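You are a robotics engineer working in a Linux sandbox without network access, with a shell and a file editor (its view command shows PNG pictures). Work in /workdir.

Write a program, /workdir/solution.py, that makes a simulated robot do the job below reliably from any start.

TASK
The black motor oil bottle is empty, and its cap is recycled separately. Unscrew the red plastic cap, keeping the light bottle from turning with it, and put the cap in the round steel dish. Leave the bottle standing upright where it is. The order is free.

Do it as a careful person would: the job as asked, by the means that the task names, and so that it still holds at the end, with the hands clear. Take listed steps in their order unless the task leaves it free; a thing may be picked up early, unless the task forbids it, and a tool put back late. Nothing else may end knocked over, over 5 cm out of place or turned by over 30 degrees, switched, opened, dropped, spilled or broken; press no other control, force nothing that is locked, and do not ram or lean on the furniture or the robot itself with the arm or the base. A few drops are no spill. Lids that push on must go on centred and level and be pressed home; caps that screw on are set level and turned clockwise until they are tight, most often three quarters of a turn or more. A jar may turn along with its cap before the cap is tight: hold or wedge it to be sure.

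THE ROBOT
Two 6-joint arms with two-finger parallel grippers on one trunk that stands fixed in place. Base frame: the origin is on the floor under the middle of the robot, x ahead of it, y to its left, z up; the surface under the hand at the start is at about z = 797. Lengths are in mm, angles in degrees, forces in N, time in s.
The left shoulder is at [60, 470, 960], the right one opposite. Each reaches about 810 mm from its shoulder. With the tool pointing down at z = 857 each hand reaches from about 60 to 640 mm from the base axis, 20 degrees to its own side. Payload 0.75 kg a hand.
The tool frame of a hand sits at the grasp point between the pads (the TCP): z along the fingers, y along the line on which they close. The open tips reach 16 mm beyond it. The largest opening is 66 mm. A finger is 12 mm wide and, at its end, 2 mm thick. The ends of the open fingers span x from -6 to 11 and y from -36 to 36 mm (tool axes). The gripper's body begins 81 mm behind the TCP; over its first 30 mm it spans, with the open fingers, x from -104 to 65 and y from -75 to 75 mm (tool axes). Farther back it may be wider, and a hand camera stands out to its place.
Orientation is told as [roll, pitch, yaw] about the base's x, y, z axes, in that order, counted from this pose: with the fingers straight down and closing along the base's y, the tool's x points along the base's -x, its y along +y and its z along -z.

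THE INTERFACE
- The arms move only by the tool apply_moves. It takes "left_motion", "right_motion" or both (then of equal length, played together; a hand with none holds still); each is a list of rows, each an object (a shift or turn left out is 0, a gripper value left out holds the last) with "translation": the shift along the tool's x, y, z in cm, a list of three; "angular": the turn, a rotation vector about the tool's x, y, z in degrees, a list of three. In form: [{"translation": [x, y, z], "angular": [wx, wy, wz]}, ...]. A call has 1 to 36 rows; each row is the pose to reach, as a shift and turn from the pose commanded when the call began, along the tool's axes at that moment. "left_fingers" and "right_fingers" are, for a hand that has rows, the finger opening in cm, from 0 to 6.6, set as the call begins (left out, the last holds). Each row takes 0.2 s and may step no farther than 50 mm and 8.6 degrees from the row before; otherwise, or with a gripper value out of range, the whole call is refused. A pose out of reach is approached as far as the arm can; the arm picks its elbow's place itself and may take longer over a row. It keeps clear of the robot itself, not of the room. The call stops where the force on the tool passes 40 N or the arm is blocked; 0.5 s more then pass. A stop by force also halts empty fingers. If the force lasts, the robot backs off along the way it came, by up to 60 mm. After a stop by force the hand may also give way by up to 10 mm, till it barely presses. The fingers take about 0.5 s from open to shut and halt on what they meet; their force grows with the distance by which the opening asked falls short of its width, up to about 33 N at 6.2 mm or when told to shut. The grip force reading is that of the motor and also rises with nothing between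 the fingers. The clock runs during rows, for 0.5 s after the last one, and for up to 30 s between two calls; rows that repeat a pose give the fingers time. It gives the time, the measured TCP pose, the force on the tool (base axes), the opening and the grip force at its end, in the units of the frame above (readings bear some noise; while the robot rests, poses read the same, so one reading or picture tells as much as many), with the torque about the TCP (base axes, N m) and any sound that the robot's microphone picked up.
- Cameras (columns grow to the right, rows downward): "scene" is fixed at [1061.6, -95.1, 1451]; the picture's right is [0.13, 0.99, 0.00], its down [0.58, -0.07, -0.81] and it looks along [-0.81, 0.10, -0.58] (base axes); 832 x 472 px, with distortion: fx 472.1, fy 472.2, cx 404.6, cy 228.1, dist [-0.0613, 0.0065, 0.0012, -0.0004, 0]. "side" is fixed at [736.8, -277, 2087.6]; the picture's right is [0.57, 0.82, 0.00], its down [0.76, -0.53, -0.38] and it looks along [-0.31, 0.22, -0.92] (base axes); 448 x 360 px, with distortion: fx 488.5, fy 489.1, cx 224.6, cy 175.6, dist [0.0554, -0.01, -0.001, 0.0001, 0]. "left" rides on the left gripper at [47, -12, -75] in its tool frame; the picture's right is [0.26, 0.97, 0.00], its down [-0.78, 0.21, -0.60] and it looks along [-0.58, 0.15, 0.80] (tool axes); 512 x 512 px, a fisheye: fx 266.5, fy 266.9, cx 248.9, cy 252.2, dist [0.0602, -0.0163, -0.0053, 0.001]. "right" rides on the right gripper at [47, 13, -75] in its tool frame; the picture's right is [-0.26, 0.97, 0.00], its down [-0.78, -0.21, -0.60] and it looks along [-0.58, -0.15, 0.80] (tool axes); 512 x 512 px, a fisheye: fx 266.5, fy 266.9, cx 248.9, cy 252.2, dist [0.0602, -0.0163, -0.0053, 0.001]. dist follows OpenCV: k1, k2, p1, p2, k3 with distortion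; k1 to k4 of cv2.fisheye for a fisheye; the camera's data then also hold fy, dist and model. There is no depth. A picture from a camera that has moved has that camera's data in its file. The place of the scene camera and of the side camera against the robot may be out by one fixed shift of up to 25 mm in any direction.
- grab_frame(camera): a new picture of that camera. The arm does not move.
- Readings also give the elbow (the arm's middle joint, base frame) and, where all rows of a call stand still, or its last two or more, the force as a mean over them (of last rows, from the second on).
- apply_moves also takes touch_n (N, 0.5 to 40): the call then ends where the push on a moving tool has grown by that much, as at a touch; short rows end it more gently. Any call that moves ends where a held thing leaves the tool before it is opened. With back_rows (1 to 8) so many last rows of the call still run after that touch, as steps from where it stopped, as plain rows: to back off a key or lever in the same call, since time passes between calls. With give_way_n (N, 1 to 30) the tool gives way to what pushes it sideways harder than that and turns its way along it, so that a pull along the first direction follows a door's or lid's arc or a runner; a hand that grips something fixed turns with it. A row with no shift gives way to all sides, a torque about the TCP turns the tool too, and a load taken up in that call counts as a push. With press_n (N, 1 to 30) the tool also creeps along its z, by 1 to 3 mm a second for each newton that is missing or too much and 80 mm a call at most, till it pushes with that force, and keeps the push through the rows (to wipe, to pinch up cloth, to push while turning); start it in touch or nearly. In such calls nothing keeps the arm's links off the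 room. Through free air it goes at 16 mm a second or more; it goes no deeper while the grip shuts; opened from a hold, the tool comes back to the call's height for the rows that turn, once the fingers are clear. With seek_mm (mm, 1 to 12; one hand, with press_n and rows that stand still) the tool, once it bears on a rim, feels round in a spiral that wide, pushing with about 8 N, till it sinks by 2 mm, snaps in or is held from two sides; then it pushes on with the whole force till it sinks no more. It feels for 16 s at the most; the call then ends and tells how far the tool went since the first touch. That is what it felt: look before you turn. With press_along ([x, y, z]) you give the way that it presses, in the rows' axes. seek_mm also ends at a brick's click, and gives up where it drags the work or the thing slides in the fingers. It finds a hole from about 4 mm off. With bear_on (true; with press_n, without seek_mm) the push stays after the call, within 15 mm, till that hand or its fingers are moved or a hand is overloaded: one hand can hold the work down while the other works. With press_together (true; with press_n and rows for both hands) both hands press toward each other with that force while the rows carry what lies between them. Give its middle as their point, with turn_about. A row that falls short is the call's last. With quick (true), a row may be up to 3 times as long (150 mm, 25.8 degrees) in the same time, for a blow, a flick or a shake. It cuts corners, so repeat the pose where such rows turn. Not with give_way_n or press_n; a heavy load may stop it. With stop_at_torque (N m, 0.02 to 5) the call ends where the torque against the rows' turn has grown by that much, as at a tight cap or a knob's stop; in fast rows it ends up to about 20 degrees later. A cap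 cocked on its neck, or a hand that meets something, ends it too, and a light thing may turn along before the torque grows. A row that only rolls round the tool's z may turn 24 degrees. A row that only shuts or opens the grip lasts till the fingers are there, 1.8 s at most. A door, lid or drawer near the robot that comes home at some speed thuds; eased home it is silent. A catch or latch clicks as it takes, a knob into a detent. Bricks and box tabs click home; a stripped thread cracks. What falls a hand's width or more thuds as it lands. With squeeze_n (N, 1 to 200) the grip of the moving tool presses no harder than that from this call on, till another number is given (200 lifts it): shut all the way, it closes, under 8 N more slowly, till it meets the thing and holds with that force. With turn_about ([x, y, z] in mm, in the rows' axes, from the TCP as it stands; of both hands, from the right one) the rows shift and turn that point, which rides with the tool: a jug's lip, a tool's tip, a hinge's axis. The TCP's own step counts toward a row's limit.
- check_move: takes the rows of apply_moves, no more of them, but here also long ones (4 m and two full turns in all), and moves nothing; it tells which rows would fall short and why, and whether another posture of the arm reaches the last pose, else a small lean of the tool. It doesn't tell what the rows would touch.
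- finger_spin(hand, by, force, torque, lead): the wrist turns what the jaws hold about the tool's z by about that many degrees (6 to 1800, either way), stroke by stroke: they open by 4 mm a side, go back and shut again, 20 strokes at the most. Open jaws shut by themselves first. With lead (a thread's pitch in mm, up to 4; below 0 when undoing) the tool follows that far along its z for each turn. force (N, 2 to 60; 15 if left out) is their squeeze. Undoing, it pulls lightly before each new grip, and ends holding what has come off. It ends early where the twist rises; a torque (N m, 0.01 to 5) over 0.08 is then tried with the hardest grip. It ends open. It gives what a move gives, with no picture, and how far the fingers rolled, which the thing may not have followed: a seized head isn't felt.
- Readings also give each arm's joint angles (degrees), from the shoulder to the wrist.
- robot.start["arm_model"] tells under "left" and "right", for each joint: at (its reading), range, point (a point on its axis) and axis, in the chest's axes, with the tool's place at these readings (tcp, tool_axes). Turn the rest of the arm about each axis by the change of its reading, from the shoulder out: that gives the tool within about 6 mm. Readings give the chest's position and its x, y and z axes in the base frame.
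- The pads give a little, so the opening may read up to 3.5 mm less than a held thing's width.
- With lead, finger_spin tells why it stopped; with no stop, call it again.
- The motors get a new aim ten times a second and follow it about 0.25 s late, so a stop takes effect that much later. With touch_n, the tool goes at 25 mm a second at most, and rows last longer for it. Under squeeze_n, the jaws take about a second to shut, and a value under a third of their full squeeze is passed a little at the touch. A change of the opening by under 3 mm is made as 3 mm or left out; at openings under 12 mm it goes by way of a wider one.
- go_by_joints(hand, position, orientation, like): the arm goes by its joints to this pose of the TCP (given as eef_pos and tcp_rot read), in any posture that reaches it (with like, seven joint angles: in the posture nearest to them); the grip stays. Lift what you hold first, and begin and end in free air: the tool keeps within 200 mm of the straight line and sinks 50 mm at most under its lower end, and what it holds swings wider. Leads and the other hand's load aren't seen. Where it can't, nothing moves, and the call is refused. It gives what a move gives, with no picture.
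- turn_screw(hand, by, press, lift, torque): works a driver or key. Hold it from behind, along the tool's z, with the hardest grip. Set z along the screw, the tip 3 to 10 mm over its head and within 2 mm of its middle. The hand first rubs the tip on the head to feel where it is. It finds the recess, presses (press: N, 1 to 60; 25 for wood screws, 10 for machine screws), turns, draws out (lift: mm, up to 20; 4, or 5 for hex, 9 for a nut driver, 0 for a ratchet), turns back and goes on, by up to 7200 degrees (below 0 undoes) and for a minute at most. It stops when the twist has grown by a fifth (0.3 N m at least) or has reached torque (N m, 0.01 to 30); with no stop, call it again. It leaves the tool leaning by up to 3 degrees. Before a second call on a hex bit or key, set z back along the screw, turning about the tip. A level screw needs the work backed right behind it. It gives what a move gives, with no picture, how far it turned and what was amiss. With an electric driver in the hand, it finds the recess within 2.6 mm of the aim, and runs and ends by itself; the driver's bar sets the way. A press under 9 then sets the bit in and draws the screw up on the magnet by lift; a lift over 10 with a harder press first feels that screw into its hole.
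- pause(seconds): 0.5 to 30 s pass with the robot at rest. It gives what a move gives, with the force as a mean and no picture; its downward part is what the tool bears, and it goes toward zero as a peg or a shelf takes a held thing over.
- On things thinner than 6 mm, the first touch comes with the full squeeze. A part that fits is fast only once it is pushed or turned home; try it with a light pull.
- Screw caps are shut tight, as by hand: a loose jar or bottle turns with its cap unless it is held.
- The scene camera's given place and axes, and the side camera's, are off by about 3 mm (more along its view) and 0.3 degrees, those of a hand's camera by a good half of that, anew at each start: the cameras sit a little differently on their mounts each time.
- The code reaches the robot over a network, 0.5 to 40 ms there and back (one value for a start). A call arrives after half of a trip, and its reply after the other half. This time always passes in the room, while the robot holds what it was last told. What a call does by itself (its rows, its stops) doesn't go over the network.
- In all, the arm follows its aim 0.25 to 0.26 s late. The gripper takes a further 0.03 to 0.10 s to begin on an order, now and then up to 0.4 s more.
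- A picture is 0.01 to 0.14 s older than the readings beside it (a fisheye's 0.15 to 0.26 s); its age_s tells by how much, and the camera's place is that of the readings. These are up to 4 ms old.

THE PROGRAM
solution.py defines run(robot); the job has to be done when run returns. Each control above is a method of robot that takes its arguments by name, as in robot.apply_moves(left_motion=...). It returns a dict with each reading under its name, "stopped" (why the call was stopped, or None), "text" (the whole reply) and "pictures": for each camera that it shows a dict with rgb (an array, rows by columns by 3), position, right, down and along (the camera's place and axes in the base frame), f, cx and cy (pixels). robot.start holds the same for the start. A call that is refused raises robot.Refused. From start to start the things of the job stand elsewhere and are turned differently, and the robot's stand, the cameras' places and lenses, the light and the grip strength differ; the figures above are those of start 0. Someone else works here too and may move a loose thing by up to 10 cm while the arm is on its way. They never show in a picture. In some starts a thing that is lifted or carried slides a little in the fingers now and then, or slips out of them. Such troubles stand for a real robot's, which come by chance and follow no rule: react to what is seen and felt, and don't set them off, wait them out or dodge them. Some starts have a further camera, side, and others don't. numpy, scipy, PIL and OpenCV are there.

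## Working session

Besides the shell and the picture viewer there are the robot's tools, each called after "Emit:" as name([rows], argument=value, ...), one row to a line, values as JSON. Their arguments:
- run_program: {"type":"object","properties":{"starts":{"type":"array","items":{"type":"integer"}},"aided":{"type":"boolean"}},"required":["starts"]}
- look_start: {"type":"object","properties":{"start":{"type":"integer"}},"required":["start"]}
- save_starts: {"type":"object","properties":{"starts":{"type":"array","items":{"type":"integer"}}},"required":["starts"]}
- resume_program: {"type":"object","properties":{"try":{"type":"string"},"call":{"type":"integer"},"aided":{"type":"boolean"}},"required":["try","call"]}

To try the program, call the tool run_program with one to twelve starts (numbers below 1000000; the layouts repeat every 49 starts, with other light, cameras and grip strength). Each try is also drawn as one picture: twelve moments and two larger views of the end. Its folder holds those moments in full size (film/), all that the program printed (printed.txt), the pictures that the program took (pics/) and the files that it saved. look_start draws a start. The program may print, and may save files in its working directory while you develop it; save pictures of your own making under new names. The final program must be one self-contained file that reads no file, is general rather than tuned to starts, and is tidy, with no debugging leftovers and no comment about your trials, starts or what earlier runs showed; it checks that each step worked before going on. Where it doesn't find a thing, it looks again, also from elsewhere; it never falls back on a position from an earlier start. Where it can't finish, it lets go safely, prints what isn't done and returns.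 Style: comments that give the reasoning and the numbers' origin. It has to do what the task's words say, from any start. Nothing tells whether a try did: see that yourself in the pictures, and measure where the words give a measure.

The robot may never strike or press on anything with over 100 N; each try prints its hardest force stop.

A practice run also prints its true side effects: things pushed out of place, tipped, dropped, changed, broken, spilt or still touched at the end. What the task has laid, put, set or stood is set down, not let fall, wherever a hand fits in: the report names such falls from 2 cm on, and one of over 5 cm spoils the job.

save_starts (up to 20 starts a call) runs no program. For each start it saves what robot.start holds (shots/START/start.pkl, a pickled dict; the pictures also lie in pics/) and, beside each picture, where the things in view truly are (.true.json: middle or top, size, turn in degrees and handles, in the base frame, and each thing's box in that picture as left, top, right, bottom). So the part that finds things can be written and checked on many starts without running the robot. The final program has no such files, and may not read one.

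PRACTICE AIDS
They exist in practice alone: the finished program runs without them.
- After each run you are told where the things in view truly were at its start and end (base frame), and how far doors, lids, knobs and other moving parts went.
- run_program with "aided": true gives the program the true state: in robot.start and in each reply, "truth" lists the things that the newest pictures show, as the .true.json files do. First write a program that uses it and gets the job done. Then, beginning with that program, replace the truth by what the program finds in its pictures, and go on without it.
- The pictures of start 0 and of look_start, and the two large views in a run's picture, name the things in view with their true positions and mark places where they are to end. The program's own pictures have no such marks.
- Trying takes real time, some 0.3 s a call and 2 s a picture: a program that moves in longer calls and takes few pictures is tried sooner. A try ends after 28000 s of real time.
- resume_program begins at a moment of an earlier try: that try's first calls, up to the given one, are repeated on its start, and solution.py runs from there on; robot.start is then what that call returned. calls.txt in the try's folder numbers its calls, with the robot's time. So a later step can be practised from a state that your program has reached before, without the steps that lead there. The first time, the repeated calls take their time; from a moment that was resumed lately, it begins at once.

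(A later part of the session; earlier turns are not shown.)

```bash
cd /workdir; cat src/c_find.py src/d_arm.py
```

```text
# ----------------------------------------------------------------------------------------
# Finding the things in one view
# ----------------------------------------------------------------------------------------

# A finger's sections, measured in the hand's pictures: tool z, x from, x to, thickness.
FINGER = np.array([(16, -6, 6, 3), (-10, -9, 11, 9), (-35, -15, 15, 22), (-62, -16, 17, 45)], float)


def hide_hand(view, pose, opening):
    """Masks the fingers, the gripper's body at the picture's foot and the lens's dark rim."""
    for side in (-1, 1):
        corners = np.array([(x, side * (opening / 2 + y), z) for z, x0, x1, thickness in FINGER
                            for x in (x0, x1) for y in (0, thickness)])
        for i in range(0, len(corners) - 4, 4):
            view.hide(pose[0] + corners[i:i + 8] @ pose[1].T)
    rows, columns = np.indices(view.free.shape)
    across, down = (columns - view.centre[0]) / view.focal[0], (rows - view.centre[1]) / view.focal[1]
    view.free[(down > 0.7) | (np.hypot(across, down) > 1.03)] = 0


def red_spots(view, z):
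    """Places at about height `z` where something red of the cap's size shows."""
    mask = ((view.redness > 0.14) & (view.free > 0)).astype(np.uint8)
    mask = cv2.morphologyEx(mask, cv2.MORPH_OPEN, np.ones((3, 3), np.uint8))
    count, _, stats, centres = cv2.connectedComponentsWithStats(mask)
    spots = []
    for i in range(1, count):
        ray = view.ray(centres[i])
        # The cap's mantle covers 880 mm2 and its top 1180 mm2; a flat lens enlarges aslant.
        shown = 880 * np.hypot(ray[0], ray[1]) + 1180 * abs(ray[2])
        slant = 1.0 if view.fisheye else (ray @ view.axes[2]) ** 3
        distance = view.focal[0] * np.sqrt(shown / (stats[i, cv2.CC_STAT_AREA] * slant))
        by_height = (z - view.eye[2]) / (ray[2] - 1e-9)
        # From near by the size tells the distance better than the height does.
        if view.fisheye and distance < 250 and abs(ray[2] * (distance - by_height)) < 60:
            spots.append(view.eye + distance * ray)
        elif 0.5 * distance < by_height < min(1.4 * distance, 2500):
            spots.append(view.eye + by_height * ray)
    return [spot for spot in spots if in_workspace(spot)]


WORKSPACE = np.array([(140.0, -640.0), (900.0, 640.0)])  # past the robot's stand, in arm's reach


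def in_workspace(point):
    return bool(np.all((WORKSPACE[0] < point[:2]) & (point[:2] < WORKSPACE[1])))


def fit_in(view, model, guess, turn_doubt):
    """A fit with the doubts that suit the camera: a hand's true tilt is known to some degrees
    only, while a fixed camera is level to 0.3 degrees but may be shifted by 25 mm."""
    if view.fisheye:
        return Fit(view, model, guess, (20, 20, 20, 3, 3, turn_doubt), (20, 12, 8, 5, 3, 3))
    return Fit(view, model, guess, (20, 20, 15, 0.3, 0.3, turn_doubt), (8, 5, 3, 2, 2))


def find_bottle(view, expected=None):
    """The fit of the bottle with its cap on, or None. A wrong place scores shares under 0.3."""
    def best(guesses):
        fits = [fit_in(view, SHUT_BOTTLE, guess, 15) for guess in guesses]
        fits = [fit for fit in fits if fit.cap_share > 0.45 and fit.share > 0.45]
        return max(fits, key=lambda fit: fit.share, default=None)

    spots = red_spots(view, CAP_Z)
    if expected is not None:
        # A cap in front of something red makes no spot of its own, so `expected` is tried too.
        near = [spot for spot in spots if length(spot - expected[0]) < 150]
        fit = best([expected] + [(spot, expected[1]) for spot in near])
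        if fit and fit.share > 0.65:
            return fit
    return best([(spot, about(2, yaw)) for spot in spots for yaw in range(0, 180, 30)]
                + ([fit.pose] if expected is not None and fit else []))


def find_loose_cap(view, expected=None):
    """The fit of a cap that lies on its face or on its side at the table's height, or None."""
    guesses = [(spot, np.eye(3)) for spot in red_spots(view, TABLE_Z + CAP_HALF_HEIGHT)]
    guesses += [(spot, about(2, yaw) @ about(1, 90)) for yaw in range(0, 180, 30)
                for spot in red_spots(view, TABLE_Z + CAP_RADIUS)]
    if expected is not None:
        guesses = [expected] + [guess for guess in guesses if length(guess[0] - expected[0]) < 80]
    fits = [fit_in(view, LOOSE_CAP, guess, 15) for guess in guesses]
    return max((fit for fit in fits if fit.share > 0.6), key=lambda fit: fit.share, default=None)


MAP_STEP = 3.0


def top_view(view, channel, z):
    """The workspace at height `z` as a map (rows along x, columns along y), the cells of it
    that the view sees, and the cells' places."""
    places = np.stack(np.meshgrid(*(np.arange(low - 90, high + 90, MAP_STEP) for low, high
                                    in WORKSPACE.T), [z], indexing="ij"), axis=-1)[:, :, 0]
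    pixels = view.project(places)
    return view.sample(channel, pixels), view.sees(pixels), places


def circle_votes(view, z, radius):
    """For each cell of the map: how much of a circle round it gets brighter outwards."""
    grey, seen, places = top_view(view, view.grey, z)
    slope = np.array(np.gradient(np.log(cv2.GaussianBlur(grey, (0, 0), 1) + 15)))
    slope *= cv2.erode(seen.astype(np.uint8), np.ones((7, 7))) / np.hypot(np.hypot(*slope), 0.05)
    reach = int(radius / MAP_STEP) + 4
    offsets = np.mgrid[-reach:reach + 1, -reach:reach + 1] * MAP_STEP
    distance = np.hypot(*offsets) + 1e-9
    ring = np.exp(-0.5 * ((distance - radius) / 4) ** 2)
    return sum(cv2.filter2D(slope[i], -1, ring * offsets[i] / distance / ring.sum())
               for i in range(2)), places


def find_dish(view, near=None):
    """The fit of the dish, within 170 mm of `near` if that is given, or None."""
    rim, places = circle_votes(view, DISH_FLOOR_Z + DISH_DEPTH, DISH_RADIUS)
    votes = rim - circle_votes(view, DISH_FLOOR_Z + WALL_FOOT[1], WALL_FOOT[0])[0]
    if near is not None:
        votes[length(places[..., :2] - near[:2]) > 170] = 0
    peaks = np.argwhere((votes == cv2.dilate(votes, np.ones((9, 9)))) & (votes > 0.15))
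    peaks = sorted(map(tuple, peaks), key=lambda cell: -votes[cell])[:3]
    fits = [fit_in(view, dish_edges, (at_height(places[cell], DISH_FLOOR_Z), np.eye(3)), 0.1)
            for cell in peaks]
    fits = [fit for fit in fits if fit.share > 0.5 and fit.support > 30]
    return max(fits, key=lambda fit: fit.support, default=None)


def shows_table(view, places, dish):
    """Where the view shows the colour of the table, as sampled on a ring round the dish."""
    def colours(points):
        pixels = view.project(points.reshape(1, -1, 3))
        return np.log(view.sample(view.rgb, pixels).reshape(-1, 3) + 10), view.sees(pixels)[0]

    ring, seen = colours(at_height(dish, TABLE_Z) + 130 * heading(np.arange(0, 360, 4.0)))
    if seen.sum() < 15:
        return np.zeros(places.shape[:-1], bool)
    ring = ring[seen]
    table = np.median(ring[ring.mean(axis=1) >= np.median(ring.mean(axis=1))], axis=0)
    colour, seen = colours(places)
    # Shade darkens the table by up to a third, but hardly changes its hue.
    change = colour - table
    like = seen & (np.abs(change.mean(axis=1)) < 0.4) & (np.ptp(change, axis=1) < 0.09)
    return like.reshape(places.shape[:-1])


# ----------------------------------------------------------------------------------------
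# One arm
# ----------------------------------------------------------------------------------------

# Link lengths and the upper arm's crank angle, worked out from robot.start["arm_model"].
UPPER_ARM, FOREARM, HAND, CRANK = 305.9, 300.0, 199.7, 11.31
# The joints' ranges less 5 degrees. The elbow (third) is kept bent: under about 30 degrees
# the joints' friction alone reads as 40 N at the tool and stops the arm.
JOINT_LOW = np.array([-170, -99, 36, -170, -100, -170])
JOINT_HIGH = np.array([170, 65, 173, 170, 121, 170])
OPEN = 66.0

# Balls (x, y, z, radius) that cover the hand, from the sizes given for it and its pictures.
# A finger's y counts outwards from its pad.
FINGER_BALLS = np.array([(0, 2, 9, 7), (1, 4, -10, 10), (0, 11, -35, 16), (0, 22, -62, 22)], float)
BODY_BALLS = np.array([(0, -52, -98, 26), (0, 52, -98, 26), (0, 0, -100, 32), (-42, 0, -110, 32),
                       (-76, 0, -102, 36), (44, 0, -92, 25), (0, 0, -150, 42)], float)
FINGER_COUNT = 2 * len(FINGER_BALLS)
LINK_RADIUS = 45.0


class Arm:
    """Kinematics and moves of one arm. Joint vectors hold the six joints that move; the
    third of the seven readings is always zero."""

    def __init__(self, robot, side, readings):
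        self.robot, self.side, self.readings = robot, side, readings
        self.sign = -1.0 if side == "left" else 1.0  # the left arm's twisting joints count back
        self.shoulder = np.array([60.0, -470.0 * self.sign, 960.0])
        self.play = np.zeros(6)  # which way each joint last rubbed, from -1 to 1
        self.goal = self.pose  # where the last move was to end
        self.sent = self.tool(self.joints + self.lead(self.joints))  # the command in force

    @property
    def pose(self):
        angles = self.readings[f"{self.side}_tcp_rot"]
        return (np.array(self.readings[f"{self.side}_eef_pos"], float),
                Rotation.from_euler("xyz", angles, degrees=True).as_matrix() @ TOOL_DOWN)

    @property
    def joints(self):
        return np.delete(np.array(self.readings[f"{self.side}_joint angles"], float), 2)

    @property
    def opening(self):
        return self.readings[f"{self.side}_gripper_width"]

    def chain(self, joints):
        """Elbow, wrist and the tool's rotation."""
        q = np.moveaxis(joints, -1, 0)
        swing = about(2, self.sign * q[0])
        forearm = swing @ about(1, q[1] + q[2])
        elbow = self.shoulder + UPPER_ARM * (swing @ about(1, q[1] + CRANK))[..., 2]
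        rotation = forearm @ about(2, self.sign * q[3]) @ about(1, q[4]) @ about(2, self.sign * q[5])
        return elbow, elbow + FOREARM * forearm[..., 2], rotation

    def tool(self, joints):
        _, wrist, rotation = self.chain(joints)
        return wrist + HAND * rotation[..., 2], rotation

    def solve(self, pose, bend):
        """The joints for a pose, with the wrist bent this way (1 or -1). A pose out of reach
        gives a straight elbow, which is outside the limits."""
        def angle(cosine):
            return np.degrees(np.arccos(np.clip(cosine, -1, 1)))

        wrist = pose[0] - HAND * pose[1][..., 2] - self.shoulder
        a, b, d = UPPER_ARM, FOREARM, length(wrist)
        upper = angle(wrist[..., 2] / d) - angle((a * a + d * d - b * b) / (2 * a * d))
        fore = upper + 180 - angle((a * a + b * b - d * d) / (2 * a * b))
        swing = azimuth_of(wrist)
        rest = about(1, -fore) @ about(2, -swing) @ pose[1]
        return np.stack([self.sign * swing, upper - CRANK, fore - upper + CRANK,
                         self.sign * azimuth_of(bend * rest[..., 2]), bend * angle(rest[..., 2, 2]),
                         self.sign * azimuth_of(bend * rest[..., 2, :] * (-1, 1, 0))], axis=-1)

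    def balls(self, joints, opening):
        """Middles and radii of balls that cover fingers (these come first), hand and links."""
        elbow, wrist, rotation = self.chain(joints)
        finger = FINGER_BALLS + (0, opening / 2, 0, 0)
        hand = np.concatenate([finger, finger * (1, -1, 1, 1), BODY_BALLS])
        middles = wrist[..., None, :] + (hand[:, :3] + HAND * UP) @ np.swapaxes(rotation, -1, -2)
        links = [elbow + part * (wrist - elbow) for part in np.linspace(0, 1, 6)]
        return (np.concatenate([middles, np.stack(links, axis=-2)], axis=-2),
                np.append(hand[:, 3], [LINK_RADIUS] * len(links)))

    def lead(self, joints):
        """How far the command has to lie beyond these joints for the soft arm to rest at
        them: its sag under its own weight plus its friction, both fitted to the readings of
        free moves. `load` is the weight's lever about the shoulder, 1 at about 400 mm."""
        upper, fore = np.sin(np.radians([joints[1] + CRANK, joints[1] + joints[2]]))
        hand = self.tool(joints)[1][:, 2] @ heading(self.sign * joints[0])
        load = (UPPER_ARM * upper + 210 * fore + 60 * hand) / 400
        sag = np.array([0, -1.47 * load, -0.4 * fore, 0, -0.05, 0])
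        return sag + self.play * (0.12, 0.38 + 0.75 * abs(load), 0.36, 0.15, 0.2, 0.13)

    def command_for(self, start, end):
        """The command that takes the joints from `start` to `end`. Friction has turned round
        once a joint has moved by some tenths of a degree."""
        self.play = np.clip(self.play + (end - start) / 0.2, -1, 1)
        return self.tool(end + self.lead(end))

    def call(self, control, **arguments):
        try:
            reply = getattr(self.robot, control)(**arguments)
        except self.robot.Refused as refusal:
            raise Trouble(f"a move of the {self.side} arm was refused: {refusal}") from None
        self.readings.update(reply)
        return reply["stopped"]

    def settle(self, stopped, touching):
        """Rows count from a command that the readings do not tell. In free air, and after a
        stop, it follows from where the arm rests; that also takes up what `lead` missed."""
        joints = self.joints
        if stopped:
            self.play, self.goal = np.zeros(6), self.pose
            self.sent = self.tool(joints + self.lead(joints))
        elif not touching and abs(joints[4]) > 5:
            sent = self.solve(self.sent, np.sign(joints[4]))
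            trust = np.array([0.7, 0.7, 0.7, 0.4, 0.4, 0.4])  # the wrist's friction scatters more
            self.sent = self.tool(sent + trust * wrap(joints + self.lead(joints) - sent))

    def follow(self, poses, touching=False):
        """Goes through these poses, one to a row; gives why the call stopped, or None."""
        joints, rows = self.joints, []
        position, rotation = self.sent
        for pose in poses:
            start, joints = joints, self.solve(pose, np.sign(joints[4]) or 1.0)
            command = self.command_for(start, joints)
            rows.append({"translation": ((command[0] - position) @ rotation / 10).tolist(),
                         "angular": turn_of(rotation.T @ command[1]).tolist()})
        stopped = self.call("apply_moves", **{f"{self.side}_motion": rows + rows[-1:]})
        self.goal, self.sent = poses[-1], command
        self.settle(stopped, touching)
        return stopped

    def line(self, pose, step=12.0, touching=False):
        """A straight move of `step` mm, and 4 degrees at most, to a row."""
        steps = max(length(pose[0] - self.goal[0]) / step, length(turn_of(pose[1] @ self.goal[1].T)) / 4)
        parts = np.linspace(0, 1, min(int(steps) + 2, 35))[1:]
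        return self.follow([between(self.goal, pose, part) for part in parts], touching)

    def reach(self, pose, step=12.0):
        """A straight move through free air that has to arrive."""
        stopped = self.line(pose, step)
        if not stopped and length(self.pose[0] - pose[0]) > 2.5:
            stopped = self.line(pose, step)
        self.check_arrival(stopped, 10)

    def jump(self, joints):
        """A move by the joints through free air that has to arrive."""
        position, rotation = self.command_for(self.joints, joints)
        angles = Rotation.from_matrix(rotation @ TOOL_DOWN).as_euler("xyz", degrees=True)
        stopped = self.call("go_by_joints", hand=self.side, position=position.tolist(),
                            orientation=angles.tolist(), like=np.insert(joints, 2, 0).tolist())
        self.goal, self.sent = self.tool(joints), (position, rotation)
        self.settle(stopped, False)
        self.check_arrival(stopped, 25)

    def check_arrival(self, stopped, tolerance):
        short = length(self.pose[0] - self.goal[0])
        if stopped or short > tolerance:
            self.settle(True, False)
            raise Trouble(f"the {self.side} arm did not arrive ({stopped or f'{short:.0f} mm short'})")

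    def fingers(self, opening):
        """Opens or shuts. 30 N holds against the twist of a cap that was shut by hand."""
        self.call("apply_moves", squeeze_n=30, **{f"{self.side}_fingers": opening / 10,
                                                  f"{self.side}_motion": [{"translation": [0, 0, 0]}] * 5})

    def view(self):
        view = View(self.robot.grab_frame(camera=self.side)["pictures"][self.side])
        hide_hand(view, self.pose, self.opening)
        return view
```

```bash
cd /workdir; cat src/e_plan.py
```

```text
# ----------------------------------------------------------------------------------------
# Grips, and planning round the things
# ----------------------------------------------------------------------------------------

def column(value):
    return np.asarray(value, float)[..., None]


def bottle_grip(place, azimuth, lean, below, back=0.0):
    """The tool's pose on the bottle whose cap is at `place`, `back` mm before it gets there.
    The pads lie on the flat faces, 28 mm short of the axis and `below` the cap."""
    rotation = aim(azimuth, lean)
    return (place - column(below) * UP - 28 * heading(azimuth) - column(back) * rotation[..., 2],
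            rotation)


def cap_grip(place, azimuth, lean, back=0.0):
    """The same for the cap. The TCP stays a little high and short, so that the fingertips
    end about level with the cap's lower edge."""
    rotation = aim(azimuth, lean)
    return place + 2 * UP - (2 + column(back)) * rotation[..., 2], rotation


def look_at(target, azimuth, lean, distance):
    """A pose whose camera, 47 mm beside the tool's axis, has `target` clear of the fingers."""
    rotation = aim(azimuth, lean)
    return target - column(distance) * rotation[..., 2] - 47 * rotation[..., 0], rotation


def combinations(*choices):
    """All combinations of the choices, as one column for each."""
    return np.array(list(itertools.product(*choices)), float).T[..., None]


# Gaps to keep from [table, robot's stand, bottle, dish, other arm]; ANY allows a touch. The
# tools that lie about are up to 45 mm tall, and the hand is up to 10 mm from where it reads.
ANY = -1000
TRAVEL_GAPS = np.array([70, 25, 30, 30, 30])
GAPS_TO_HOLD = [ANY, 15, ANY, 12, 20], [30, 15, ANY, 12, 20]  # for the fingers, for the rest
GAPS_TO_TURN = [ANY, 15, ANY, 12, 18], [45, 15, 10, 12, 18]
GAPS_AT_TABLE = [ANY, 15, 25, 2, 25], [8, 15, 25, 2, 25]
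GAPS_TO_LOOK = [70, 25, 15, 30, 30], [70, 25, 15, 30, 30]

# Each hand before its own shoulder, pointing down, 110 mm over the cap's height.
PARKED = np.array([15.0, -25.0, 100.0, 0.0, 100.0, 0.0])
STAND_OFF = 72.0  # open fingers end 20 mm short of the bottle here
CAP_LIFT = 40.0  # the cap is 22 mm deep
BEST_LEAN = 40.0  # of a hand on the cap: it reaches far, and still fits into the dish


class Room:
    """What is known of the things' places, and ways for the arms that keep clear of them."""

    def __init__(self, arms):
        self.arms = arms
        self.bottle = None  # (middle of the shut cap, azimuth of the long side)
        self.doubt = 0.0  # how far the bottle may be from there
        self.dish = None  # middle of its floor
        self.views = []  # of the fixed cameras, with the arms parked

    def other(self, arm):
        return self.arms[arm is self.arms[0]]

    def gaps(self, arm, joints, opening, shift=0.0, other=None):
        """The gaps from each of the arm's balls to the five obstacles, with the bottle moved
        by `shift` and the other arm at the joints `other` if these are given."""
        middles, radii = arm.balls(joints, opening)
        z = middles[..., 2]
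        # The stand's top plate and the arm's own foot, measured in the scene pictures.
        stand = np.minimum(box_distance(middles, (-100, 0, 745), (250, 605, 100)),
                           box_distance(middles, arm.shoulder - 50 * UP, (55, 55, 85)))
        if self.bottle is None:
            bottle = z - (CAP_Z + CAP_HALF_HEIGHT)
        else:
            local = (middles - self.bottle[0] - shift) @ about(2, self.bottle[1])
            steps = (58.5, 27.5, -56), (46, 24, -40), (30, 22, -24), (20, 20, 11)
            bottle = np.min([box_distance(local, (0, 0, top - 115), (a, b, 115))
                             for a, b, top in steps], axis=0) - self.doubt
        dish = np.full(z.shape, np.inf)
        if self.dish is not None:
            dish = np.hypot(length(middles[..., :2] - self.dish[:2]) - DISH_RADIUS,
                            np.maximum(z - DISH_FLOOR_Z - DISH_DEPTH, 0))
        second = self.other(arm)
        others, other_radii = second.balls(second.joints if other is None else other, OPEN)
        apart = (length(middles[..., None, :] - others) - other_radii).min(axis=-1)
        return np.stack([z - TABLE_Z, stand, bottle, dish, apart], axis=-1) - radii[:, None]

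    def ways(self, arm, paths, costs, needs, opening=OPEN, **situation):
        """Of these paths (poses in an array of paths by moments), those that the arm can
        follow with the gaps `needs`, best first, as (cost, index, joints along the path)."""
        found = []
        for bend in (1.0, -1.0):
            joints = arm.solve(paths, bend)
            inside = np.minimum(joints - JOINT_LOW, JOINT_HIGH - joints).min(axis=1)
            # A straight wrist would have to whirl, and a stretched arm feels and places badly.
            straightest = np.abs(joints[..., 4]).min(axis=1)
            whirl = np.abs(np.diff(joints, axis=1)).max(axis=(1, 2), initial=0)
            cost = (np.ravel(costs) + 0.25 * np.maximum(58 - joints[..., 2].min(axis=1), 0) ** 2
                    + 2 * np.maximum(25 - straightest, 0) + 2 * np.maximum(10 - inside, 0).sum(axis=1)
                    + 0.05 * np.abs(joints[:, 0] - arm.joints).sum(axis=1))
            possible = (inside.min(axis=1) > 0) & (straightest > 10) & (whirl < 45)
            found += [(cost[i], i, joints[i]) for i in np.flatnonzero(possible)]
        for cost, index, joints in sorted(found, key=lambda way: way[0]):
            gaps = self.gaps(arm, joints, opening, **situation)
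            if (gaps[:, :FINGER_COUNT] > needs[0]).all() and (gaps[:, FINGER_COUNT:] > needs[1]).all():
                yield cost, index, joints

    def route(self, arm, goal):
        """The shortest clear run of straight joint moves to `goal`, found among detours with
        the arm swung, raised and folded. Near its ends, which may lie close to something, the
        gaps need only grow by a quarter of the way gone."""
        start = arm.joints
        detours = np.zeros((125, 6))
        detours[:, :3] = list(itertools.product((0, -12, 12, -30, 30), (0, -8, -18, -32, -50),
                                                (0, -15, 15, -35, 35)))
        middle = (start + goal) / 2
        corners = np.array([[start, first + detour, second + detour, goal] for detour in detours
                            for first, second in ((middle, middle), (start, goal), (start, start),
                                                  (goal, goal))])
        inner = corners[:, 1:3]
        corners = corners[((inner > JOINT_LOW - 3) & (inner < JOINT_HIGH + 3)).all(axis=(1, 2))]
        joints = np.concatenate([np.linspace(corners[:, i], corners[:, i + 1], 24, axis=1)
                                 for i in range(3)], axis=1)
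        tips = arm.tool(joints)[0]
        gone = np.cumsum(length(np.diff(tips, axis=1, prepend=tips[:, :1])), axis=1)
        for i in np.argsort(gone[:, -1], kind="stable"):
            gaps = self.gaps(arm, joints[i], arm.opening).min(axis=1)
            near_ends = np.minimum(gaps[0] + column(gone[i]) / 4, gaps[-1] + column(gone[i, -1] - gone[i]) / 4)
            if (gaps > np.minimum(TRAVEL_GAPS, near_ends) - 4).all():
                return corners[i]
        raise Trouble(f"there is no clear way for the {arm.side} arm")

    def travel(self, arm, goal):
        """Follows a route in pieces short enough that the robot adds no detour of its own."""
        corners = self.route(arm, goal)
        turns = np.diff(corners, axis=0)
        if np.allclose(turns[0], turns[2]) and not turns[1].any():
            corners = corners[[0, 3]]
        for start, end in zip(corners, corners[1:]):
            pieces = np.ceil(np.max(np.abs(end - start) / (45, 45, 45, 90, 60, 90)) - 0.02)
            for joints in np.linspace(start, end, int(pieces) + 1)[1:]:
                arm.jump(joints)

    def bare(self, places):
        """Which of these places a fixed camera has shown as bare table."""
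        places = places * (1, 1, 0) + TABLE_Z * UP
        shown = [shows_table(view, places, self.dish) for view in self.views]
        return np.any(shown, axis=0) & (length(places - self.dish) > DISH_RADIUS + 10)

    def holds(self, arm, shift):
        """Ways to take the bottle from either narrow side and carry it by `shift`. Half way up
        the hand clears the dish; held lower and flatter, the other hand can pass over it."""
        place, yaw = self.bottle
        azimuth, lean, below = combinations((yaw, yaw + 180), (75, 62, 87), (104, 118))
        back, carried = np.array([(STAND_OFF, STAND_OFF / 2, 0, 0, 0), (0, 0, 0, 0.5, 1)])
        paths = bottle_grip(place + column(carried) * shift, azimuth + 0 * back, lean, below, back)
        costs = np.abs(lean - 75) + 0.7 * (below - 104)
        for cost, i, joints in self.ways(arm, paths, costs, GAPS_TO_HOLD, other=PARKED):
            yield cost, (azimuth[i, 0], lean[i, 0], below[i, 0]), joints

    def strokes(self, arm, shift, holder_joints):
        """Ways to come in at a stroke's end, swing to its start and back, and lift the cap.
        Long strokes save regrips."""
        place = self.bottle[0] + shift
        middle, sweep, lean = combinations(azimuth_of(place - arm.shoulder) + np.arange(-75, 76, 15),
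                                           (75, 55, 40), (BEST_LEAN, 30, 48, 56, 66))
        part = np.array([0.5, 0.5, 0.25, 0, -0.25, -0.5, -0.25, 0, 0.25, 0.5, 0.5])
        back, up = np.zeros((2, len(part)))
        back[0], up[-1] = STAND_OFF, CAP_LIFT
        paths = cap_grip(place + column(up) * UP, middle + part * sweep, lean, back)
        costs = 0.8 * np.abs(lean - BEST_LEAN) + 0.5 * (75 - sweep)
        for cost, i, joints in self.ways(arm, paths, costs, GAPS_TO_TURN, shift=shift, other=holder_joints):
            yield cost, (middle[i, 0] + sweep[i, 0] * np.array([-0.5, 0.5]), lean[i, 0]), joints

    def landings(self, arm, places, costs, lean_held, square_to=None, **situation):
        """Ways to come down on one of `places` (the cap's middle) from a look at it. A cap set
        down less than 25 degrees off the lean at which it was taken rocks flat by itself."""
        index, turned, lean = combinations(range(len(places)), (0, -20, 20, -40, 40), np.arange(10, 71, 6))
        place = places[index.astype(int)]
        azimuth = azimuth_of(place - arm.shoulder) + turned
        paths = cap_grip(place + column(LANDING) * descent(azimuth), azimuth + 0 * LANDING, lean)
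        tilt = np.abs(lean - lean_held)
        costs = costs[index.astype(int)] + 0.1 * np.abs(turned) + 0.5 * tilt + 3 * np.maximum(tilt - 20, 0)
        if square_to is not None:
            costs = costs + 2 * np.abs(wrap(azimuth - square_to, 90))
        for cost, i, joints in self.ways(arm, paths, costs, GAPS_AT_TABLE, 54.0, **situation):
            yield cost, (place[i, 0], azimuth[i, 0], lean[i, 0]), joints

    def dish_landings(self, arm, lean_held, **situation):
        """A far dish is reached on its near side, and its rim may stop the slanted hand a few
        millimetres above the floor."""
        nearer, higher = combinations((0, 10, 20, 30), (0, 5, 10, 16, 28, 40))
        places = (self.dish + (CAP_HALF_HEIGHT + higher) * UP
                  - nearer * heading(azimuth_of(self.dish - arm.shoulder)))
        return self.landings(arm, places, np.ravel(0.5 * nearer + 5 * higher), lean_held, **situation)

    def dish_costs(self, arm, lean_held):
        """What it costs for this hand to put the cap in the dish, and to hand it over for that."""
        own, other = (next(self.dish_landings(hand, lean, other=PARKED), [np.inf])[0]
                      for hand, lean in ((arm, lean_held), (self.other(arm), BEST_LEAN)))
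        return own, other + 70

    def handover_landings(self, arm, lean_held):
        """Bare table, 70 mm round, on which the other hand will reach the cap with ease."""
        x, y = combinations(np.arange(250, 650, 25), np.arange(-300, 301, 25))
        places = np.hstack([x, y, 0 * x + TABLE_Z + CAP_HALF_HEIGHT])
        disc = np.concatenate([radius * heading(np.arange(0, 360, 20)) for radius in (15, 35, 55, 70)])
        bare = self.bare(places[:, None] + disc).mean(axis=1)
        costs = (600 * (1 - bare) + 0.5 * np.maximum(length(places - self.other(arm).shoulder) - 620, 0)
                 + 0.5 * np.maximum(length(places - arm.shoulder) - 640, 0)
                 + 0.5 * np.maximum(190 - length((places - self.bottle[0])[:, :2]), 0))
        best = [i for i in np.argsort(costs)[:25] if bare[i] > 0.9]
        return self.landings(arm, places[best], costs[best], lean_held) if best else iter(())

    def shifts(self, capper):
        """Short ways over bare table that bring the bottle nearer to the capper, with costs."""
        place, yaw = self.bottle
        x, y = combinations(np.linspace(-70, 70, 9), np.linspace(-40, 40, 5))
        foot = np.hstack([x, y, 0 * x]) @ about(2, yaw).T
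        for distance, turned in itertools.product(np.arange(20, 181, 20), (0, -25, 25, -50, 50)):
            shift = distance * heading(azimuth_of(capper.shoulder - place) + turned)
            swept = np.concatenate([foot + part * shift for part in (0.5, 1)])
            new = box_distance(swept @ about(2, yaw), 0, (85, 55, 1)) > 0  # not under the bottle now
            bare = self.bare(place + swept[new]).mean() if new.any() else 1.0
            if bare > 0.6:
                yield 120 + 0.4 * distance + 200 * (1 - bare), shift

    def plan(self):
        """Who holds the bottle and who turns the cap. Best is that the hand that reaches the
        dish turns it; next, that the cap is handed over by way of the table; only where the
        arms cannot both reach the bottle is it drawn nearer, and put back afterwards."""
        plans = []
        for shifting in (False, True):
            for capper in self.arms:
                holder = self.other(capper)
                delivery = min(*self.dish_costs(capper, BEST_LEAN), 500)
                for extra, shift in self.shifts(capper) if shifting else [(0, np.zeros(3))]:
                    for hold_cost, hold, joints in self.holds(holder, shift):
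                        for cost, stroke, way in itertools.islice(self.strokes(capper, shift, joints[-1]), 1):
                            plans.append(Plan(delivery + extra + hold_cost + cost, holder, hold, joints[0],
                                              shift, capper, stroke, way[0]))
            best = min(plans, key=lambda plan: plan.cost, default=None)
            if best and (shifting or best.cost < 170):
                return best
        return None


Plan = namedtuple("Plan", "cost holder hold hold_joints shift capper stroke stroke_joints")
LANDING = np.array([115.0, 60.0, 30.0, 0.0])  # heights from which a hand comes down to the table


def descent(azimuth):
    """The way back up from the table, per mm of height. It leans back by 20 degrees, which
    keeps the landing place in the camera's sight."""
    return UP - 0.36 * heading(azimuth)
```

```bash
cd /workdir; cat src/f_job.py; cat dev/tail.py
```

```text
# ----------------------------------------------------------------------------------------
# The job
# ----------------------------------------------------------------------------------------

class Sighting(namedtuple("Sighting", "place yaw skew")):
    """A thing as one hand finds it. The hand truly points some degrees off its reading;
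    `skew` turns the read direction into the true one. It shows in how far an upright thing
    seems to lean, and holds for the present posture only."""

    @classmethod
    def of(cls, fit, arm):
        tcp, (place, rotation) = arm.pose[0], fit.pose
        skew = turn(np.degrees(np.cross(rotation[:, 2], UP)))
        return cls(tcp + skew @ (place - tcp), azimuth_of(skew @ rotation[:, 0]), skew)

    def seeming(self, arm):
        """The pose in which the thing should show to this hand's camera."""
        tcp = arm.pose[0]
        return tcp + (self.place - tcp) @ self.skew, self.skew.T @ about(2, self.yaw)

    def as_read(self, pose):
        """What the readings have to be for the hand to be truly in this pose."""
        return pose[0], self.skew.T @ pose[1]


# Postures from which the hand's camera overlooks the table, well above the bottle.
LOOKOUTS = [np.array([swing, 0.0, 70.0, 0.0, 95.0, 0.0]) for swing in (58, 30, 78)]
ON_BOTTLE, ON_TABLE, IN_DISH = "on the bottle", "on the table", "in the dish"


class Job:
    def __init__(self, robot):
        self.robot = robot
        readings = dict(robot.start)
        self.arms = [Arm(robot, side, readings) for side in ("left", "right")]
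        self.room = Room(self.arms)
        self.cameras = [name for name in ("scene", "side") if name in robot.start["pictures"]]
        self.hold = None  # (arm, where it took the bottle, its sighting) while the bottle is held
        self.carrier = None  # (arm, its lean with the cap level) while the free cap is held
        self.ways_out = {}  # for a hand that is in among the things: a place to back out to
        self.cap_was_off = False
        self.loose_cap = None
        self.bottle_stands = True

    # -- Looking -------------------------------------------------------------------------

    def fixed_views(self):
        return [View(self.robot.grab_frame(camera=name)["pictures"][name]) for name in self.cameras]

    def glance(self, views):
        """Notes the things that these views show; gives where the cap is, or None."""
        def surest(fits):
            return max(filter(None, fits), key=lambda fit: fit.support, default=None)

        dishes = [find_dish(view) for view in views]
        if surest(dishes):
            self.room.dish = at_height(surest(dishes).pose[0], DISH_FLOOR_Z)
        bottle = surest(find_bottle(view) for view in views)
        if bottle:
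            self.room.bottle = at_height(bottle.pose[0], CAP_Z), azimuth_of(bottle.pose[1][:, 0])
            self.room.doubt = 25.0  # the fixed cameras' shift
            return ON_BOTTLE
        if not self.cap_was_off or self.carrier:
            return None
        # Dish and cap are compared within one view, so that the camera's error drops out.
        for view, dish in zip(views, dishes):
            spots = red_spots(view, dish.pose[0][2] + CAP_HALF_HEIGHT) if dish else []
            if any(length((spot - dish.pose[0])[:2]) < WALL_FOOT[0] for spot in spots):
                return IN_DISH
        self.loose_cap = max(filter(None, map(find_loose_cap, views)), key=lambda fit: fit.share, default=None)
        return ON_TABLE if self.loose_cap else None

    def look_round(self):
        """Finds the dish and, unless it is in a hand, the cap: first with the fixed cameras,
        then also with each hand's camera from several places."""
        self.room.dish = None
        self.room.views = self.fixed_views()
        found = self.glance(self.room.views)
        for posture, arm in itertools.product(LOOKOUTS, reversed(self.arms)):
            if self.room.dish is not None and (found or self.carrier):
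                break
            if not (self.carrier and arm is self.carrier[0]):
                self.room.travel(arm, posture)
                found = self.glance(self.fixed_views() + [arm.view()]) or found
                self.room.travel(arm, PARKED)
        if self.room.dish is None or not (found or self.carrier):
            raise Trouble(f"the {'dish' if self.room.dish is None else 'cap'} is not to be seen")
        return found

    def sight_bottle(self, arm, expected, tolerance=25.0):
        """Looks at the shut bottle with this hand; it has to be where it was expected."""
        fit = find_bottle(arm.view(), expected.seeming(arm))
        if fit is None:
            raise Trouble(f"the {arm.side} hand does not see the bottle")
        seen = Sighting.of(fit, arm)
        seen = seen._replace(yaw=expected.yaw + wrap(seen.yaw - expected.yaw, 180))
        if not self.hold:
            self.room.bottle, self.room.doubt = (at_height(seen.place, CAP_Z), seen.yaw), 0.0
        if length(seen.place - expected.place) > tolerance:
            raise Trouble("the bottle is not where it was")
        return seen

    # -- Holding the bottle --------------------------------------------------------------

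    def survey(self, arm, azimuth):
        """A close look, with the whole hand above the cap's height in case the bottle has been
        moved, and from about the side on which the hand will then come down."""
        place, yaw = self.room.bottle
        turned, lean = combinations(np.arange(-180, 180, 20), (50, 38, 26))
        paths = look_at(place - 97 * UP, azimuth + turned, lean, 122 / np.cos(np.radians(lean)))
        costs = 0.5 * np.abs(turned) + (50 - lean)
        for _, _, joints in itertools.islice(self.room.ways(arm, paths, costs, GAPS_TO_LOOK), 0, 9, 4):
            self.room.travel(arm, joints[0])
            try:
                return self.sight_bottle(arm, Sighting(place, yaw, np.eye(3)), 45.0)
            except Trouble as trouble:
                print(f"Looking again: {trouble}.")
                if self.room.bottle[0] is not place:
                    break
        raise Trouble("the bottle has to be found anew")

    def choose_plan(self):
        """Plans from the fixed cameras, then again after a close look by the hand that is to
        hold, since what the arms can reach turns on a centimetre or two."""
        plan, surveyor = self.room.plan(), None
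        for _ in range(2):
            nearest = min(self.arms, key=lambda arm: length(self.room.bottle[0] - arm.shoulder))
            arm = plan.holder if plan else nearest
            if arm is surveyor:
                break
            if surveyor:
                self.room.travel(surveyor, PARKED)
            self.survey(arm, plan.hold[0] if plan else azimuth_of(self.room.bottle[0] - arm.shoulder))
            plan, surveyor = self.room.plan(), arm
        if plan is None:
            raise Trouble("the arms cannot both reach the bottle as it stands")
        self.room.travel(plan.capper, PARKED)
        return plan

    def take_bottle(self, plan):
        arm, (azimuth, lean, below) = plan.holder, plan.hold
        self.room.travel(arm, plan.hold_joints)
        self.ways_out[arm] = arm.goal[0]
        seen = Sighting(self.room.bottle[0], azimuth, np.eye(3))

        def grip(back):
            return seen.as_read(bottle_grip(seen.place, seen.yaw, lean, below, back))

        # The fingers have 5 mm to spare on either side. They are lined up 40 mm before the
        # grip, at the bottle's rounded edge, and only then go in.
        for _ in range(5):
            seen = self.sight_bottle(arm, seen)
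            if abs(seen.yaw - azimuth) > 15:
                raise Trouble("the bottle has been turned")
            self.ways_out[arm] = grip(STAND_OFF)[0]
            off = (grip(40)[0] - arm.pose[0]) @ arm.pose[1]
            if abs(off[1]) < 2 and length(off) < 6 and length(turn_of(grip(0)[1] @ arm.pose[1].T)) < 3:
                break
            if abs(off[1]) > 7:
                arm.reach(grip(STAND_OFF))
            else:
                arm.reach(grip(40), 8)
        else:
            raise Trouble("the fingers do not line up with the bottle")
        arm.reach(grip(0), 6)
        self.hold = arm, arm.goal, seen
        arm.fingers(0)
        self.check_hold()
        if plan.shift.any():
            self.move_bottle(arm.goal[0] + plan.shift)
            self.check_hold()

    def check_hold(self):
        """The pads read 55 mm on the flat faces; more means that the bottle is askew in them."""
        opening = self.hold[0].opening
        if not 50 < opening < 59:
            raise Trouble(f"the bottle is not held squarely (opening {opening:.0f} mm)")

    def move_bottle(self, position):
        """Carries the held bottle, just clear of the table, till the TCP is at `position`."""
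        arm, (taken_at, rotation), seen = self.hold
        for target, step in ((arm.goal[0] + 8 * UP, 3), (position + 8 * UP, 7), (position, 2)):
            arm.check_arrival(arm.line((target, rotation), step, touching=True), 12)
        self.room.bottle = at_height(seen.place + position - taken_at, CAP_Z), seen.yaw

    def release_bottle(self):
        arm, (position, rotation), seen = self.hold
        try:
            if length(arm.goal[0] - position) > 10 and 45 < arm.opening < 64:
                self.move_bottle(position)
            # The pulls on the cap may have left it hanging a little, so it is seated first.
            arm.line((arm.goal[0] - 2 * UP, rotation), 2, touching=True)
        finally:
            self.hold = None
            arm.fingers(OPEN)
            self.ways_out[arm] += arm.goal[0] - position
        self.back_out(arm)
        expected = seen._replace(place=at_height(self.room.bottle[0], seen.place[2]))
        fit = fit_in(arm.view(), OPEN_BOTTLE, expected.seeming(arm), 5)
        self.bottle_stands = fit.share > 0.4

    # -- Unscrewing ----------------------------------------------------------------------

    def unscrew(self, plan):
        arm, ((first, last), lean) = plan.capper, plan.stroke
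        self.room.travel(arm, plan.stroke_joints)
        self.ways_out[arm] = arm.goal[0]
        end = self.sight_bottle(arm, Sighting(*self.room.bottle, np.eye(3)), 35.0)
        arm.reach(end.as_read(cap_grip(end.place, last, lean, 30)))
        end = self.sight_bottle(arm, end)
        arm.reach(end.as_read(cap_grip(end.place, last, lean)), 8)
        self.ways_out[arm] = arm.goal[0] + CAP_LIFT * UP

        def arc():
            """Anticlockwise from above, 5 degrees to a row. The hand's error changes along
            the way, so it is blended between the sightings at the two ends."""
            parts = np.linspace(0, 1, int((last - first) / 5) + 1)
            return [between(*(seen.as_read(cap_grip(seen.place, azimuth, lean)) for seen in (start, end)), part)
                    for part, azimuth in zip(parts, first + parts * (last - first))]

        start = None
        for _ in range(int(1440 / (last - first))):  # no cap's thread is longer than four turns
            end = self.sight_bottle(arm, end)
            start = start or end
            arm.check_arrival(arm.follow(arc()[::-1]), 10)
            start = self.sight_bottle(arm, start)
            arm.reach(arc()[0])
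            arm.fingers(0)
            if not self.has_cap(arm):
                raise Trouble(f"the fingers missed the cap (opening {arm.opening:.0f} mm)")
            stopped = arm.follow(arc()[1:], touching=True)
            # A free cap would fall from opened fingers, so the pull comes before all else.
            if self.comes_off(arm, plan.holder):
                self.carrier, self.cap_was_off = (arm, lean), True
                self.back_out(arm)
                return
            arm.fingers(OPEN)
            self.check_hold()
            if stopped:
                raise Trouble(f"a stroke was stopped ({stopped})")
        raise Trouble("the cap turns but does not come off")

    @staticmethod
    def has_cap(arm):
        """The pads read 38 mm across the cap, and 21 mm from face to face."""
        return 17 < arm.opening < 46

    def comes_off(self, arm, holder):
        """A light pull; the arms give 1 mm to a newton. While the thread holds, both hands
        rise alike. A free cap lets them part by most of the pull."""
        position, rotation = arm.goal
        apart = arm.pose[0][2] - holder.pose[0][2]
        for pull, least in ((13, 5), (24, 15)):
            arm.line((position + pull * UP, rotation), 4, touching=True)
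            if arm.pose[0][2] - holder.pose[0][2] - apart < least:
                arm.line((position, rotation), 6, touching=True)
                return False
        self.check_hold()
        return True

    # -- Carrying the cap ----------------------------------------------------------------

    def pick_up(self):
        """Takes the cap from the table, with the hand that has the easier way on to the dish."""
        place, rotation = self.loose_cap.pose
        on_side = abs(rotation[2, 2]) < 0.7
        place = at_height(place, TABLE_Z + (CAP_RADIUS if on_side else CAP_HALF_HEIGHT))
        square_to = azimuth_of(rotation[:, 2]) if on_side else None
        ways = [(way[0] + min(*self.room.dish_costs(arm, way[1][2]), 500), arm, way) for arm in self.arms
                for way in itertools.islice(self.room.landings(arm, place[None], np.zeros(1), BEST_LEAN, square_to), 1)]
        if not ways:
            raise Trouble("the cap lies where no hand can take it")
        _, arm, (_, (_, azimuth, lean), joints) = min(ways, key=lambda way: way[0])
        self.room.travel(arm, joints[0])
        self.ways_out[arm] = arm.goal[0]
        # The cap is too small to show the hand's tilt, so the error is halved look by look.
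        for height in (60, 28, 0):
            fit = find_loose_cap(arm.view(), (place, rotation))
            if fit is None or length(fit.pose[0] - place) > 45:
                raise Trouble("the cap is not where it lay")
            place, rotation = fit.pose
            place = at_height(place, np.clip(place[2], TABLE_Z + 5, TABLE_Z + 30))
            pose = cap_grip(place + height * descent(azimuth), azimuth, lean)
            arm.check_arrival(arm.line(pose, 8, touching=not height), 10)
        arm.fingers(0)
        if not self.has_cap(arm):
            raise Trouble("the fingers missed the cap")
        self.carrier = arm, lean
        self.back_out(arm)

    def deliver(self):
        """Sets the held cap in the dish, or else on the table for the other hand."""
        arm, lean_held = self.carrier
        own, handed_over = self.room.dish_costs(arm, lean_held)
        if min(own, handed_over) == np.inf:
            raise Trouble("no hand reaches into the dish")
        seen = Sighting(self.room.dish, 0.0, np.eye(3))
        for _ in range(4):
            ways = self.room.dish_landings if own <= handed_over else self.room.handover_landings
            way = next(ways(arm, lean_held), None)
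            if way is None:
                raise Trouble("there is no clear way to set the cap down")
            _, (place, azimuth, lean), joints = way
            self.room.travel(arm, joints[0])
            if own > handed_over:
                break
            fit = find_dish(arm.view(), self.room.dish)
            expected = self.room.dish
            if fit is None:
                self.glance(self.fixed_views())
                if length(self.room.dish - expected) < 25:
                    raise Trouble("the hand does not see the dish")
                continue
            seen = Sighting.of(fit, arm)
            self.room.dish = at_height(seen.place, DISH_FLOOR_Z)
            if length(self.room.dish - expected) < 8:
                place = place + self.room.dish - expected + np.clip(seen.place[2] - DISH_FLOOR_Z, -8, 8) * UP
                break
        else:
            raise Trouble("the dish does not stay in one place")
        self.set_down(arm, seen.as_read(cap_grip(place, azimuth, lean)), descent(azimuth))

    def set_down(self, arm, pose, way_up):
        """Lowers the cap till the soft arm lags behind its command, which shows the touch."""
        self.ways_out[arm] = pose[0] + LANDING[0] * way_up
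        arm.reach((pose[0] + 22 * way_up, pose[1]))
        if not self.has_cap(arm):
            raise Trouble("the cap has slipped out")
        free_lag = arm.pose[0][2] - arm.goal[0][2]
        for deeper in (0, 4, 8, 12):
            stopped = arm.line((pose[0] - deeper * UP, pose[1]), 4, touching=True)
            if stopped or arm.pose[0][2] - arm.goal[0][2] - free_lag > 3:
                break
        if arm.pose[0][2] > pose[0][2] + 14:
            raise Trouble("the hand met something on its way down")
        self.carrier = None
        arm.fingers(54)
        self.back_out(arm)

    # -- The whole -----------------------------------------------------------------------

    def back_out(self, arm):
        if arm in self.ways_out:
            arm.check_arrival(arm.line((self.ways_out.pop(arm), arm.goal[1]), 8), 15)

    def withdraw(self):
        """Lets go of all but the free cap and parks both hands, the holding one last."""
        for arm in sorted(self.arms, key=lambda arm: bool(self.hold) and arm is self.hold[0]):
            if self.hold and arm is self.hold[0]:
                self.release_bottle()
            if self.carrier and arm is self.carrier[0]:
                arm.fingers(0)
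                if not self.has_cap(arm):
                    print("The cap has slipped out of the fingers.")
                    self.carrier = None
            empty = not (self.carrier and arm is self.carrier[0])
            if empty and arm.opening < 50:
                arm.fingers(OPEN)
            self.back_out(arm)
            self.room.travel(arm, PARKED)
            if empty and arm.opening < OPEN - 3:
                arm.fingers(OPEN)

    def round_of_work(self):
        """From parked arms and a fresh look to the cap's next resting place. True when done."""
        self.withdraw()
        where = self.look_round()
        if where == IN_DISH:
            return True
        if not self.carrier and where == ON_BOTTLE:
            plan = self.choose_plan()
            self.take_bottle(plan)
            self.unscrew(plan)
        elif not self.carrier:
            self.pick_up()
        self.deliver()
        return False

    def give_up(self):
        """Sets a cap that is still held on the bare table, and takes the hands away."""
        try:
            if self.carrier and self.room.dish is not None:
                arm, lean_held = self.carrier
                for _, (place, azimuth, lean), joints in itertools.islice(self.room.handover_landings(arm, lean_held), 1):
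                    self.room.travel(arm, joints[0])
                    self.set_down(arm, cap_grip(place, azimuth, lean), descent(azimuth))
            self.withdraw()
        except Trouble as trouble:
            print(f"The hands could not be taken clear: {trouble}.")


def run(robot):
    job = Job(robot)
    # Two rounds do it, three with a handover; the rest are for things moved or slipped.
    for _ in range(10):
        try:
            if job.round_of_work():
                print("The cap lies in the dish." if job.bottle_stands else
                      "The cap lies in the dish, but the bottle was not seen standing in its place.")
                return
        except Trouble as trouble:
            print(f"Starting afresh: {trouble}.")
            job.glance(job.fixed_views())  # the way back has to clear a bottle that was moved
    job.give_up()
    print("Not done: the cap is " + ("off the bottle but not in the dish." if job.cap_was_off
                                     else "still on the bottle."))


# ---- development trace ----
import functools, pickle, sys, traceback
np.set_printoptions(precision=1, suppress=True, linewidth=220)
_LOG = []
_S = {}
def _truth(tag=''):
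    job = _S['job']
    if 'truth' not in job.robot.start: return
    T = {t['name']: t for t in job.robot.grab_frame(camera='side')['truth']}
    print('      truth', tag, *['%s %s y%s t%s |' % (n[:3], T[n]['centre'], T[n].get('yaw'), T[n].get('tilt')) for n in ('motor oil bottle', 'lid', 'steel parts dish') if n in T])
def _wrap(cls, name, after=None, before=None):
    f = getattr(cls, name)
    @functools.wraps(f)
    def g(self, *a, **k):
        if before: before(self, *a, **k)
        r = f(self, *a, **k)
        if after: after(self, r, *a, **k)
        return r
    setattr(cls, name, g)
def _rep(arm, r, tag):
    p, R = arm.pose
    if VERBOSE or r: print('  t%.0f %s %-6s at' % (arm.readings['time'], arm.side[0], tag), p, 'e', p - arm.goal[0], turn_of(R @ arm.goal[1].T), 'F %.0f' % length(np.array(arm.readings[arm.side + '_wrist_force'])), 'q4 %.0f' % arm.joints[2], 'w', arm.opening, r or '')
VERBOSE = True
_wrap(Job, '__init__', lambda s, r, *a: _S.update(job=s))
_wrap(Arm, 'follow', lambda s, r, *a, **k: _rep(s, r, 'follow'))
_wrap(Room, 'travel', lambda s, r, arm, q: _rep(arm, None, 'travel'))
_wrap(Arm, 'fingers', lambda s, r, w: (_rep(s, None, 'fing%d' % w), _truth()))
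_wrap(Room, 'plan', lambda s, p: print('PLAN', p and ('%.0f' % p.cost, p.holder.side, np.array(p.hold), p.shift, p.stroke[0], float(p.stroke[1]))))
_wrap(Job, 'glance', lambda s, r, v: print('GLANCE t%.0f' % s.arms[0].readings['time'], r, s.room.bottle and (s.room.bottle[0], '%.0f' % s.room.bottle[1]), s.room.dish, s.loose_cap and s.loose_cap.pose[0]))
_wrap(Job, 'release_bottle', lambda s, r: (print('RELEASED', s.bottle_stands), _truth()))
_wrap(Job, 'comes_off', lambda s, r, a, h: print('PULL', r))
_wrap(Job, 'set_down', None, lambda s, a, p, w: print('SETDOWN', p[0]))
_wrap(Job, 'withdraw', lambda s, r: _truth('parked'))
def _view(arm):
    pic = arm.robot.grab_frame(camera=arm.side)['pictures'][arm.side]
    view = View(pic); hide_hand(view, arm.pose, arm.opening)
    _LOG.append(dict(side=arm.side, pic={k: v for k, v in pic.items() if k != 'rgb'}, jpg=cv2.imencode('.png', np.asarray(pic['rgb']))[1], pose=arm.pose, opening=arm.opening, t=arm.readings['time'], fits=[]))
    view.entry = _LOG[-1]
    return view
Arm.view = _view
def _finder(name, model):
    f = globals()[name]
    def g(view, *a):
        r = f(view, *a)
        if hasattr(view, 'entry'):
            view.entry['fits'].append((name, a, r and (r.pose, r.share, r.cap_share, r.support)))
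            print('   #%d %s' % (len(_LOG) - 1, name), r and (r.pose[0], 'yaw %.1f' % azimuth_of(r.pose[1][:, 0]), 'tilt', np.degrees(r.pose[1][:2, 2]), 's %.2f %.2f n %.0f' % (r.share, r.cap_share, r.support), 'lev', Sighting.of(r, [x for x in _S['job'].arms if x.side == view.entry['side']][0]).place))
        return r
    globals()[name] = g
for _n in ('find_bottle', 'find_dish', 'find_loose_cap'): _finder(_n, None)
_run = run
def run(robot):
    try: _run(robot)
    except Exception: traceback.print_exc(file=sys.stdout)
    pickle.dump(_LOG, open('views.pkl', 'wb'))
```

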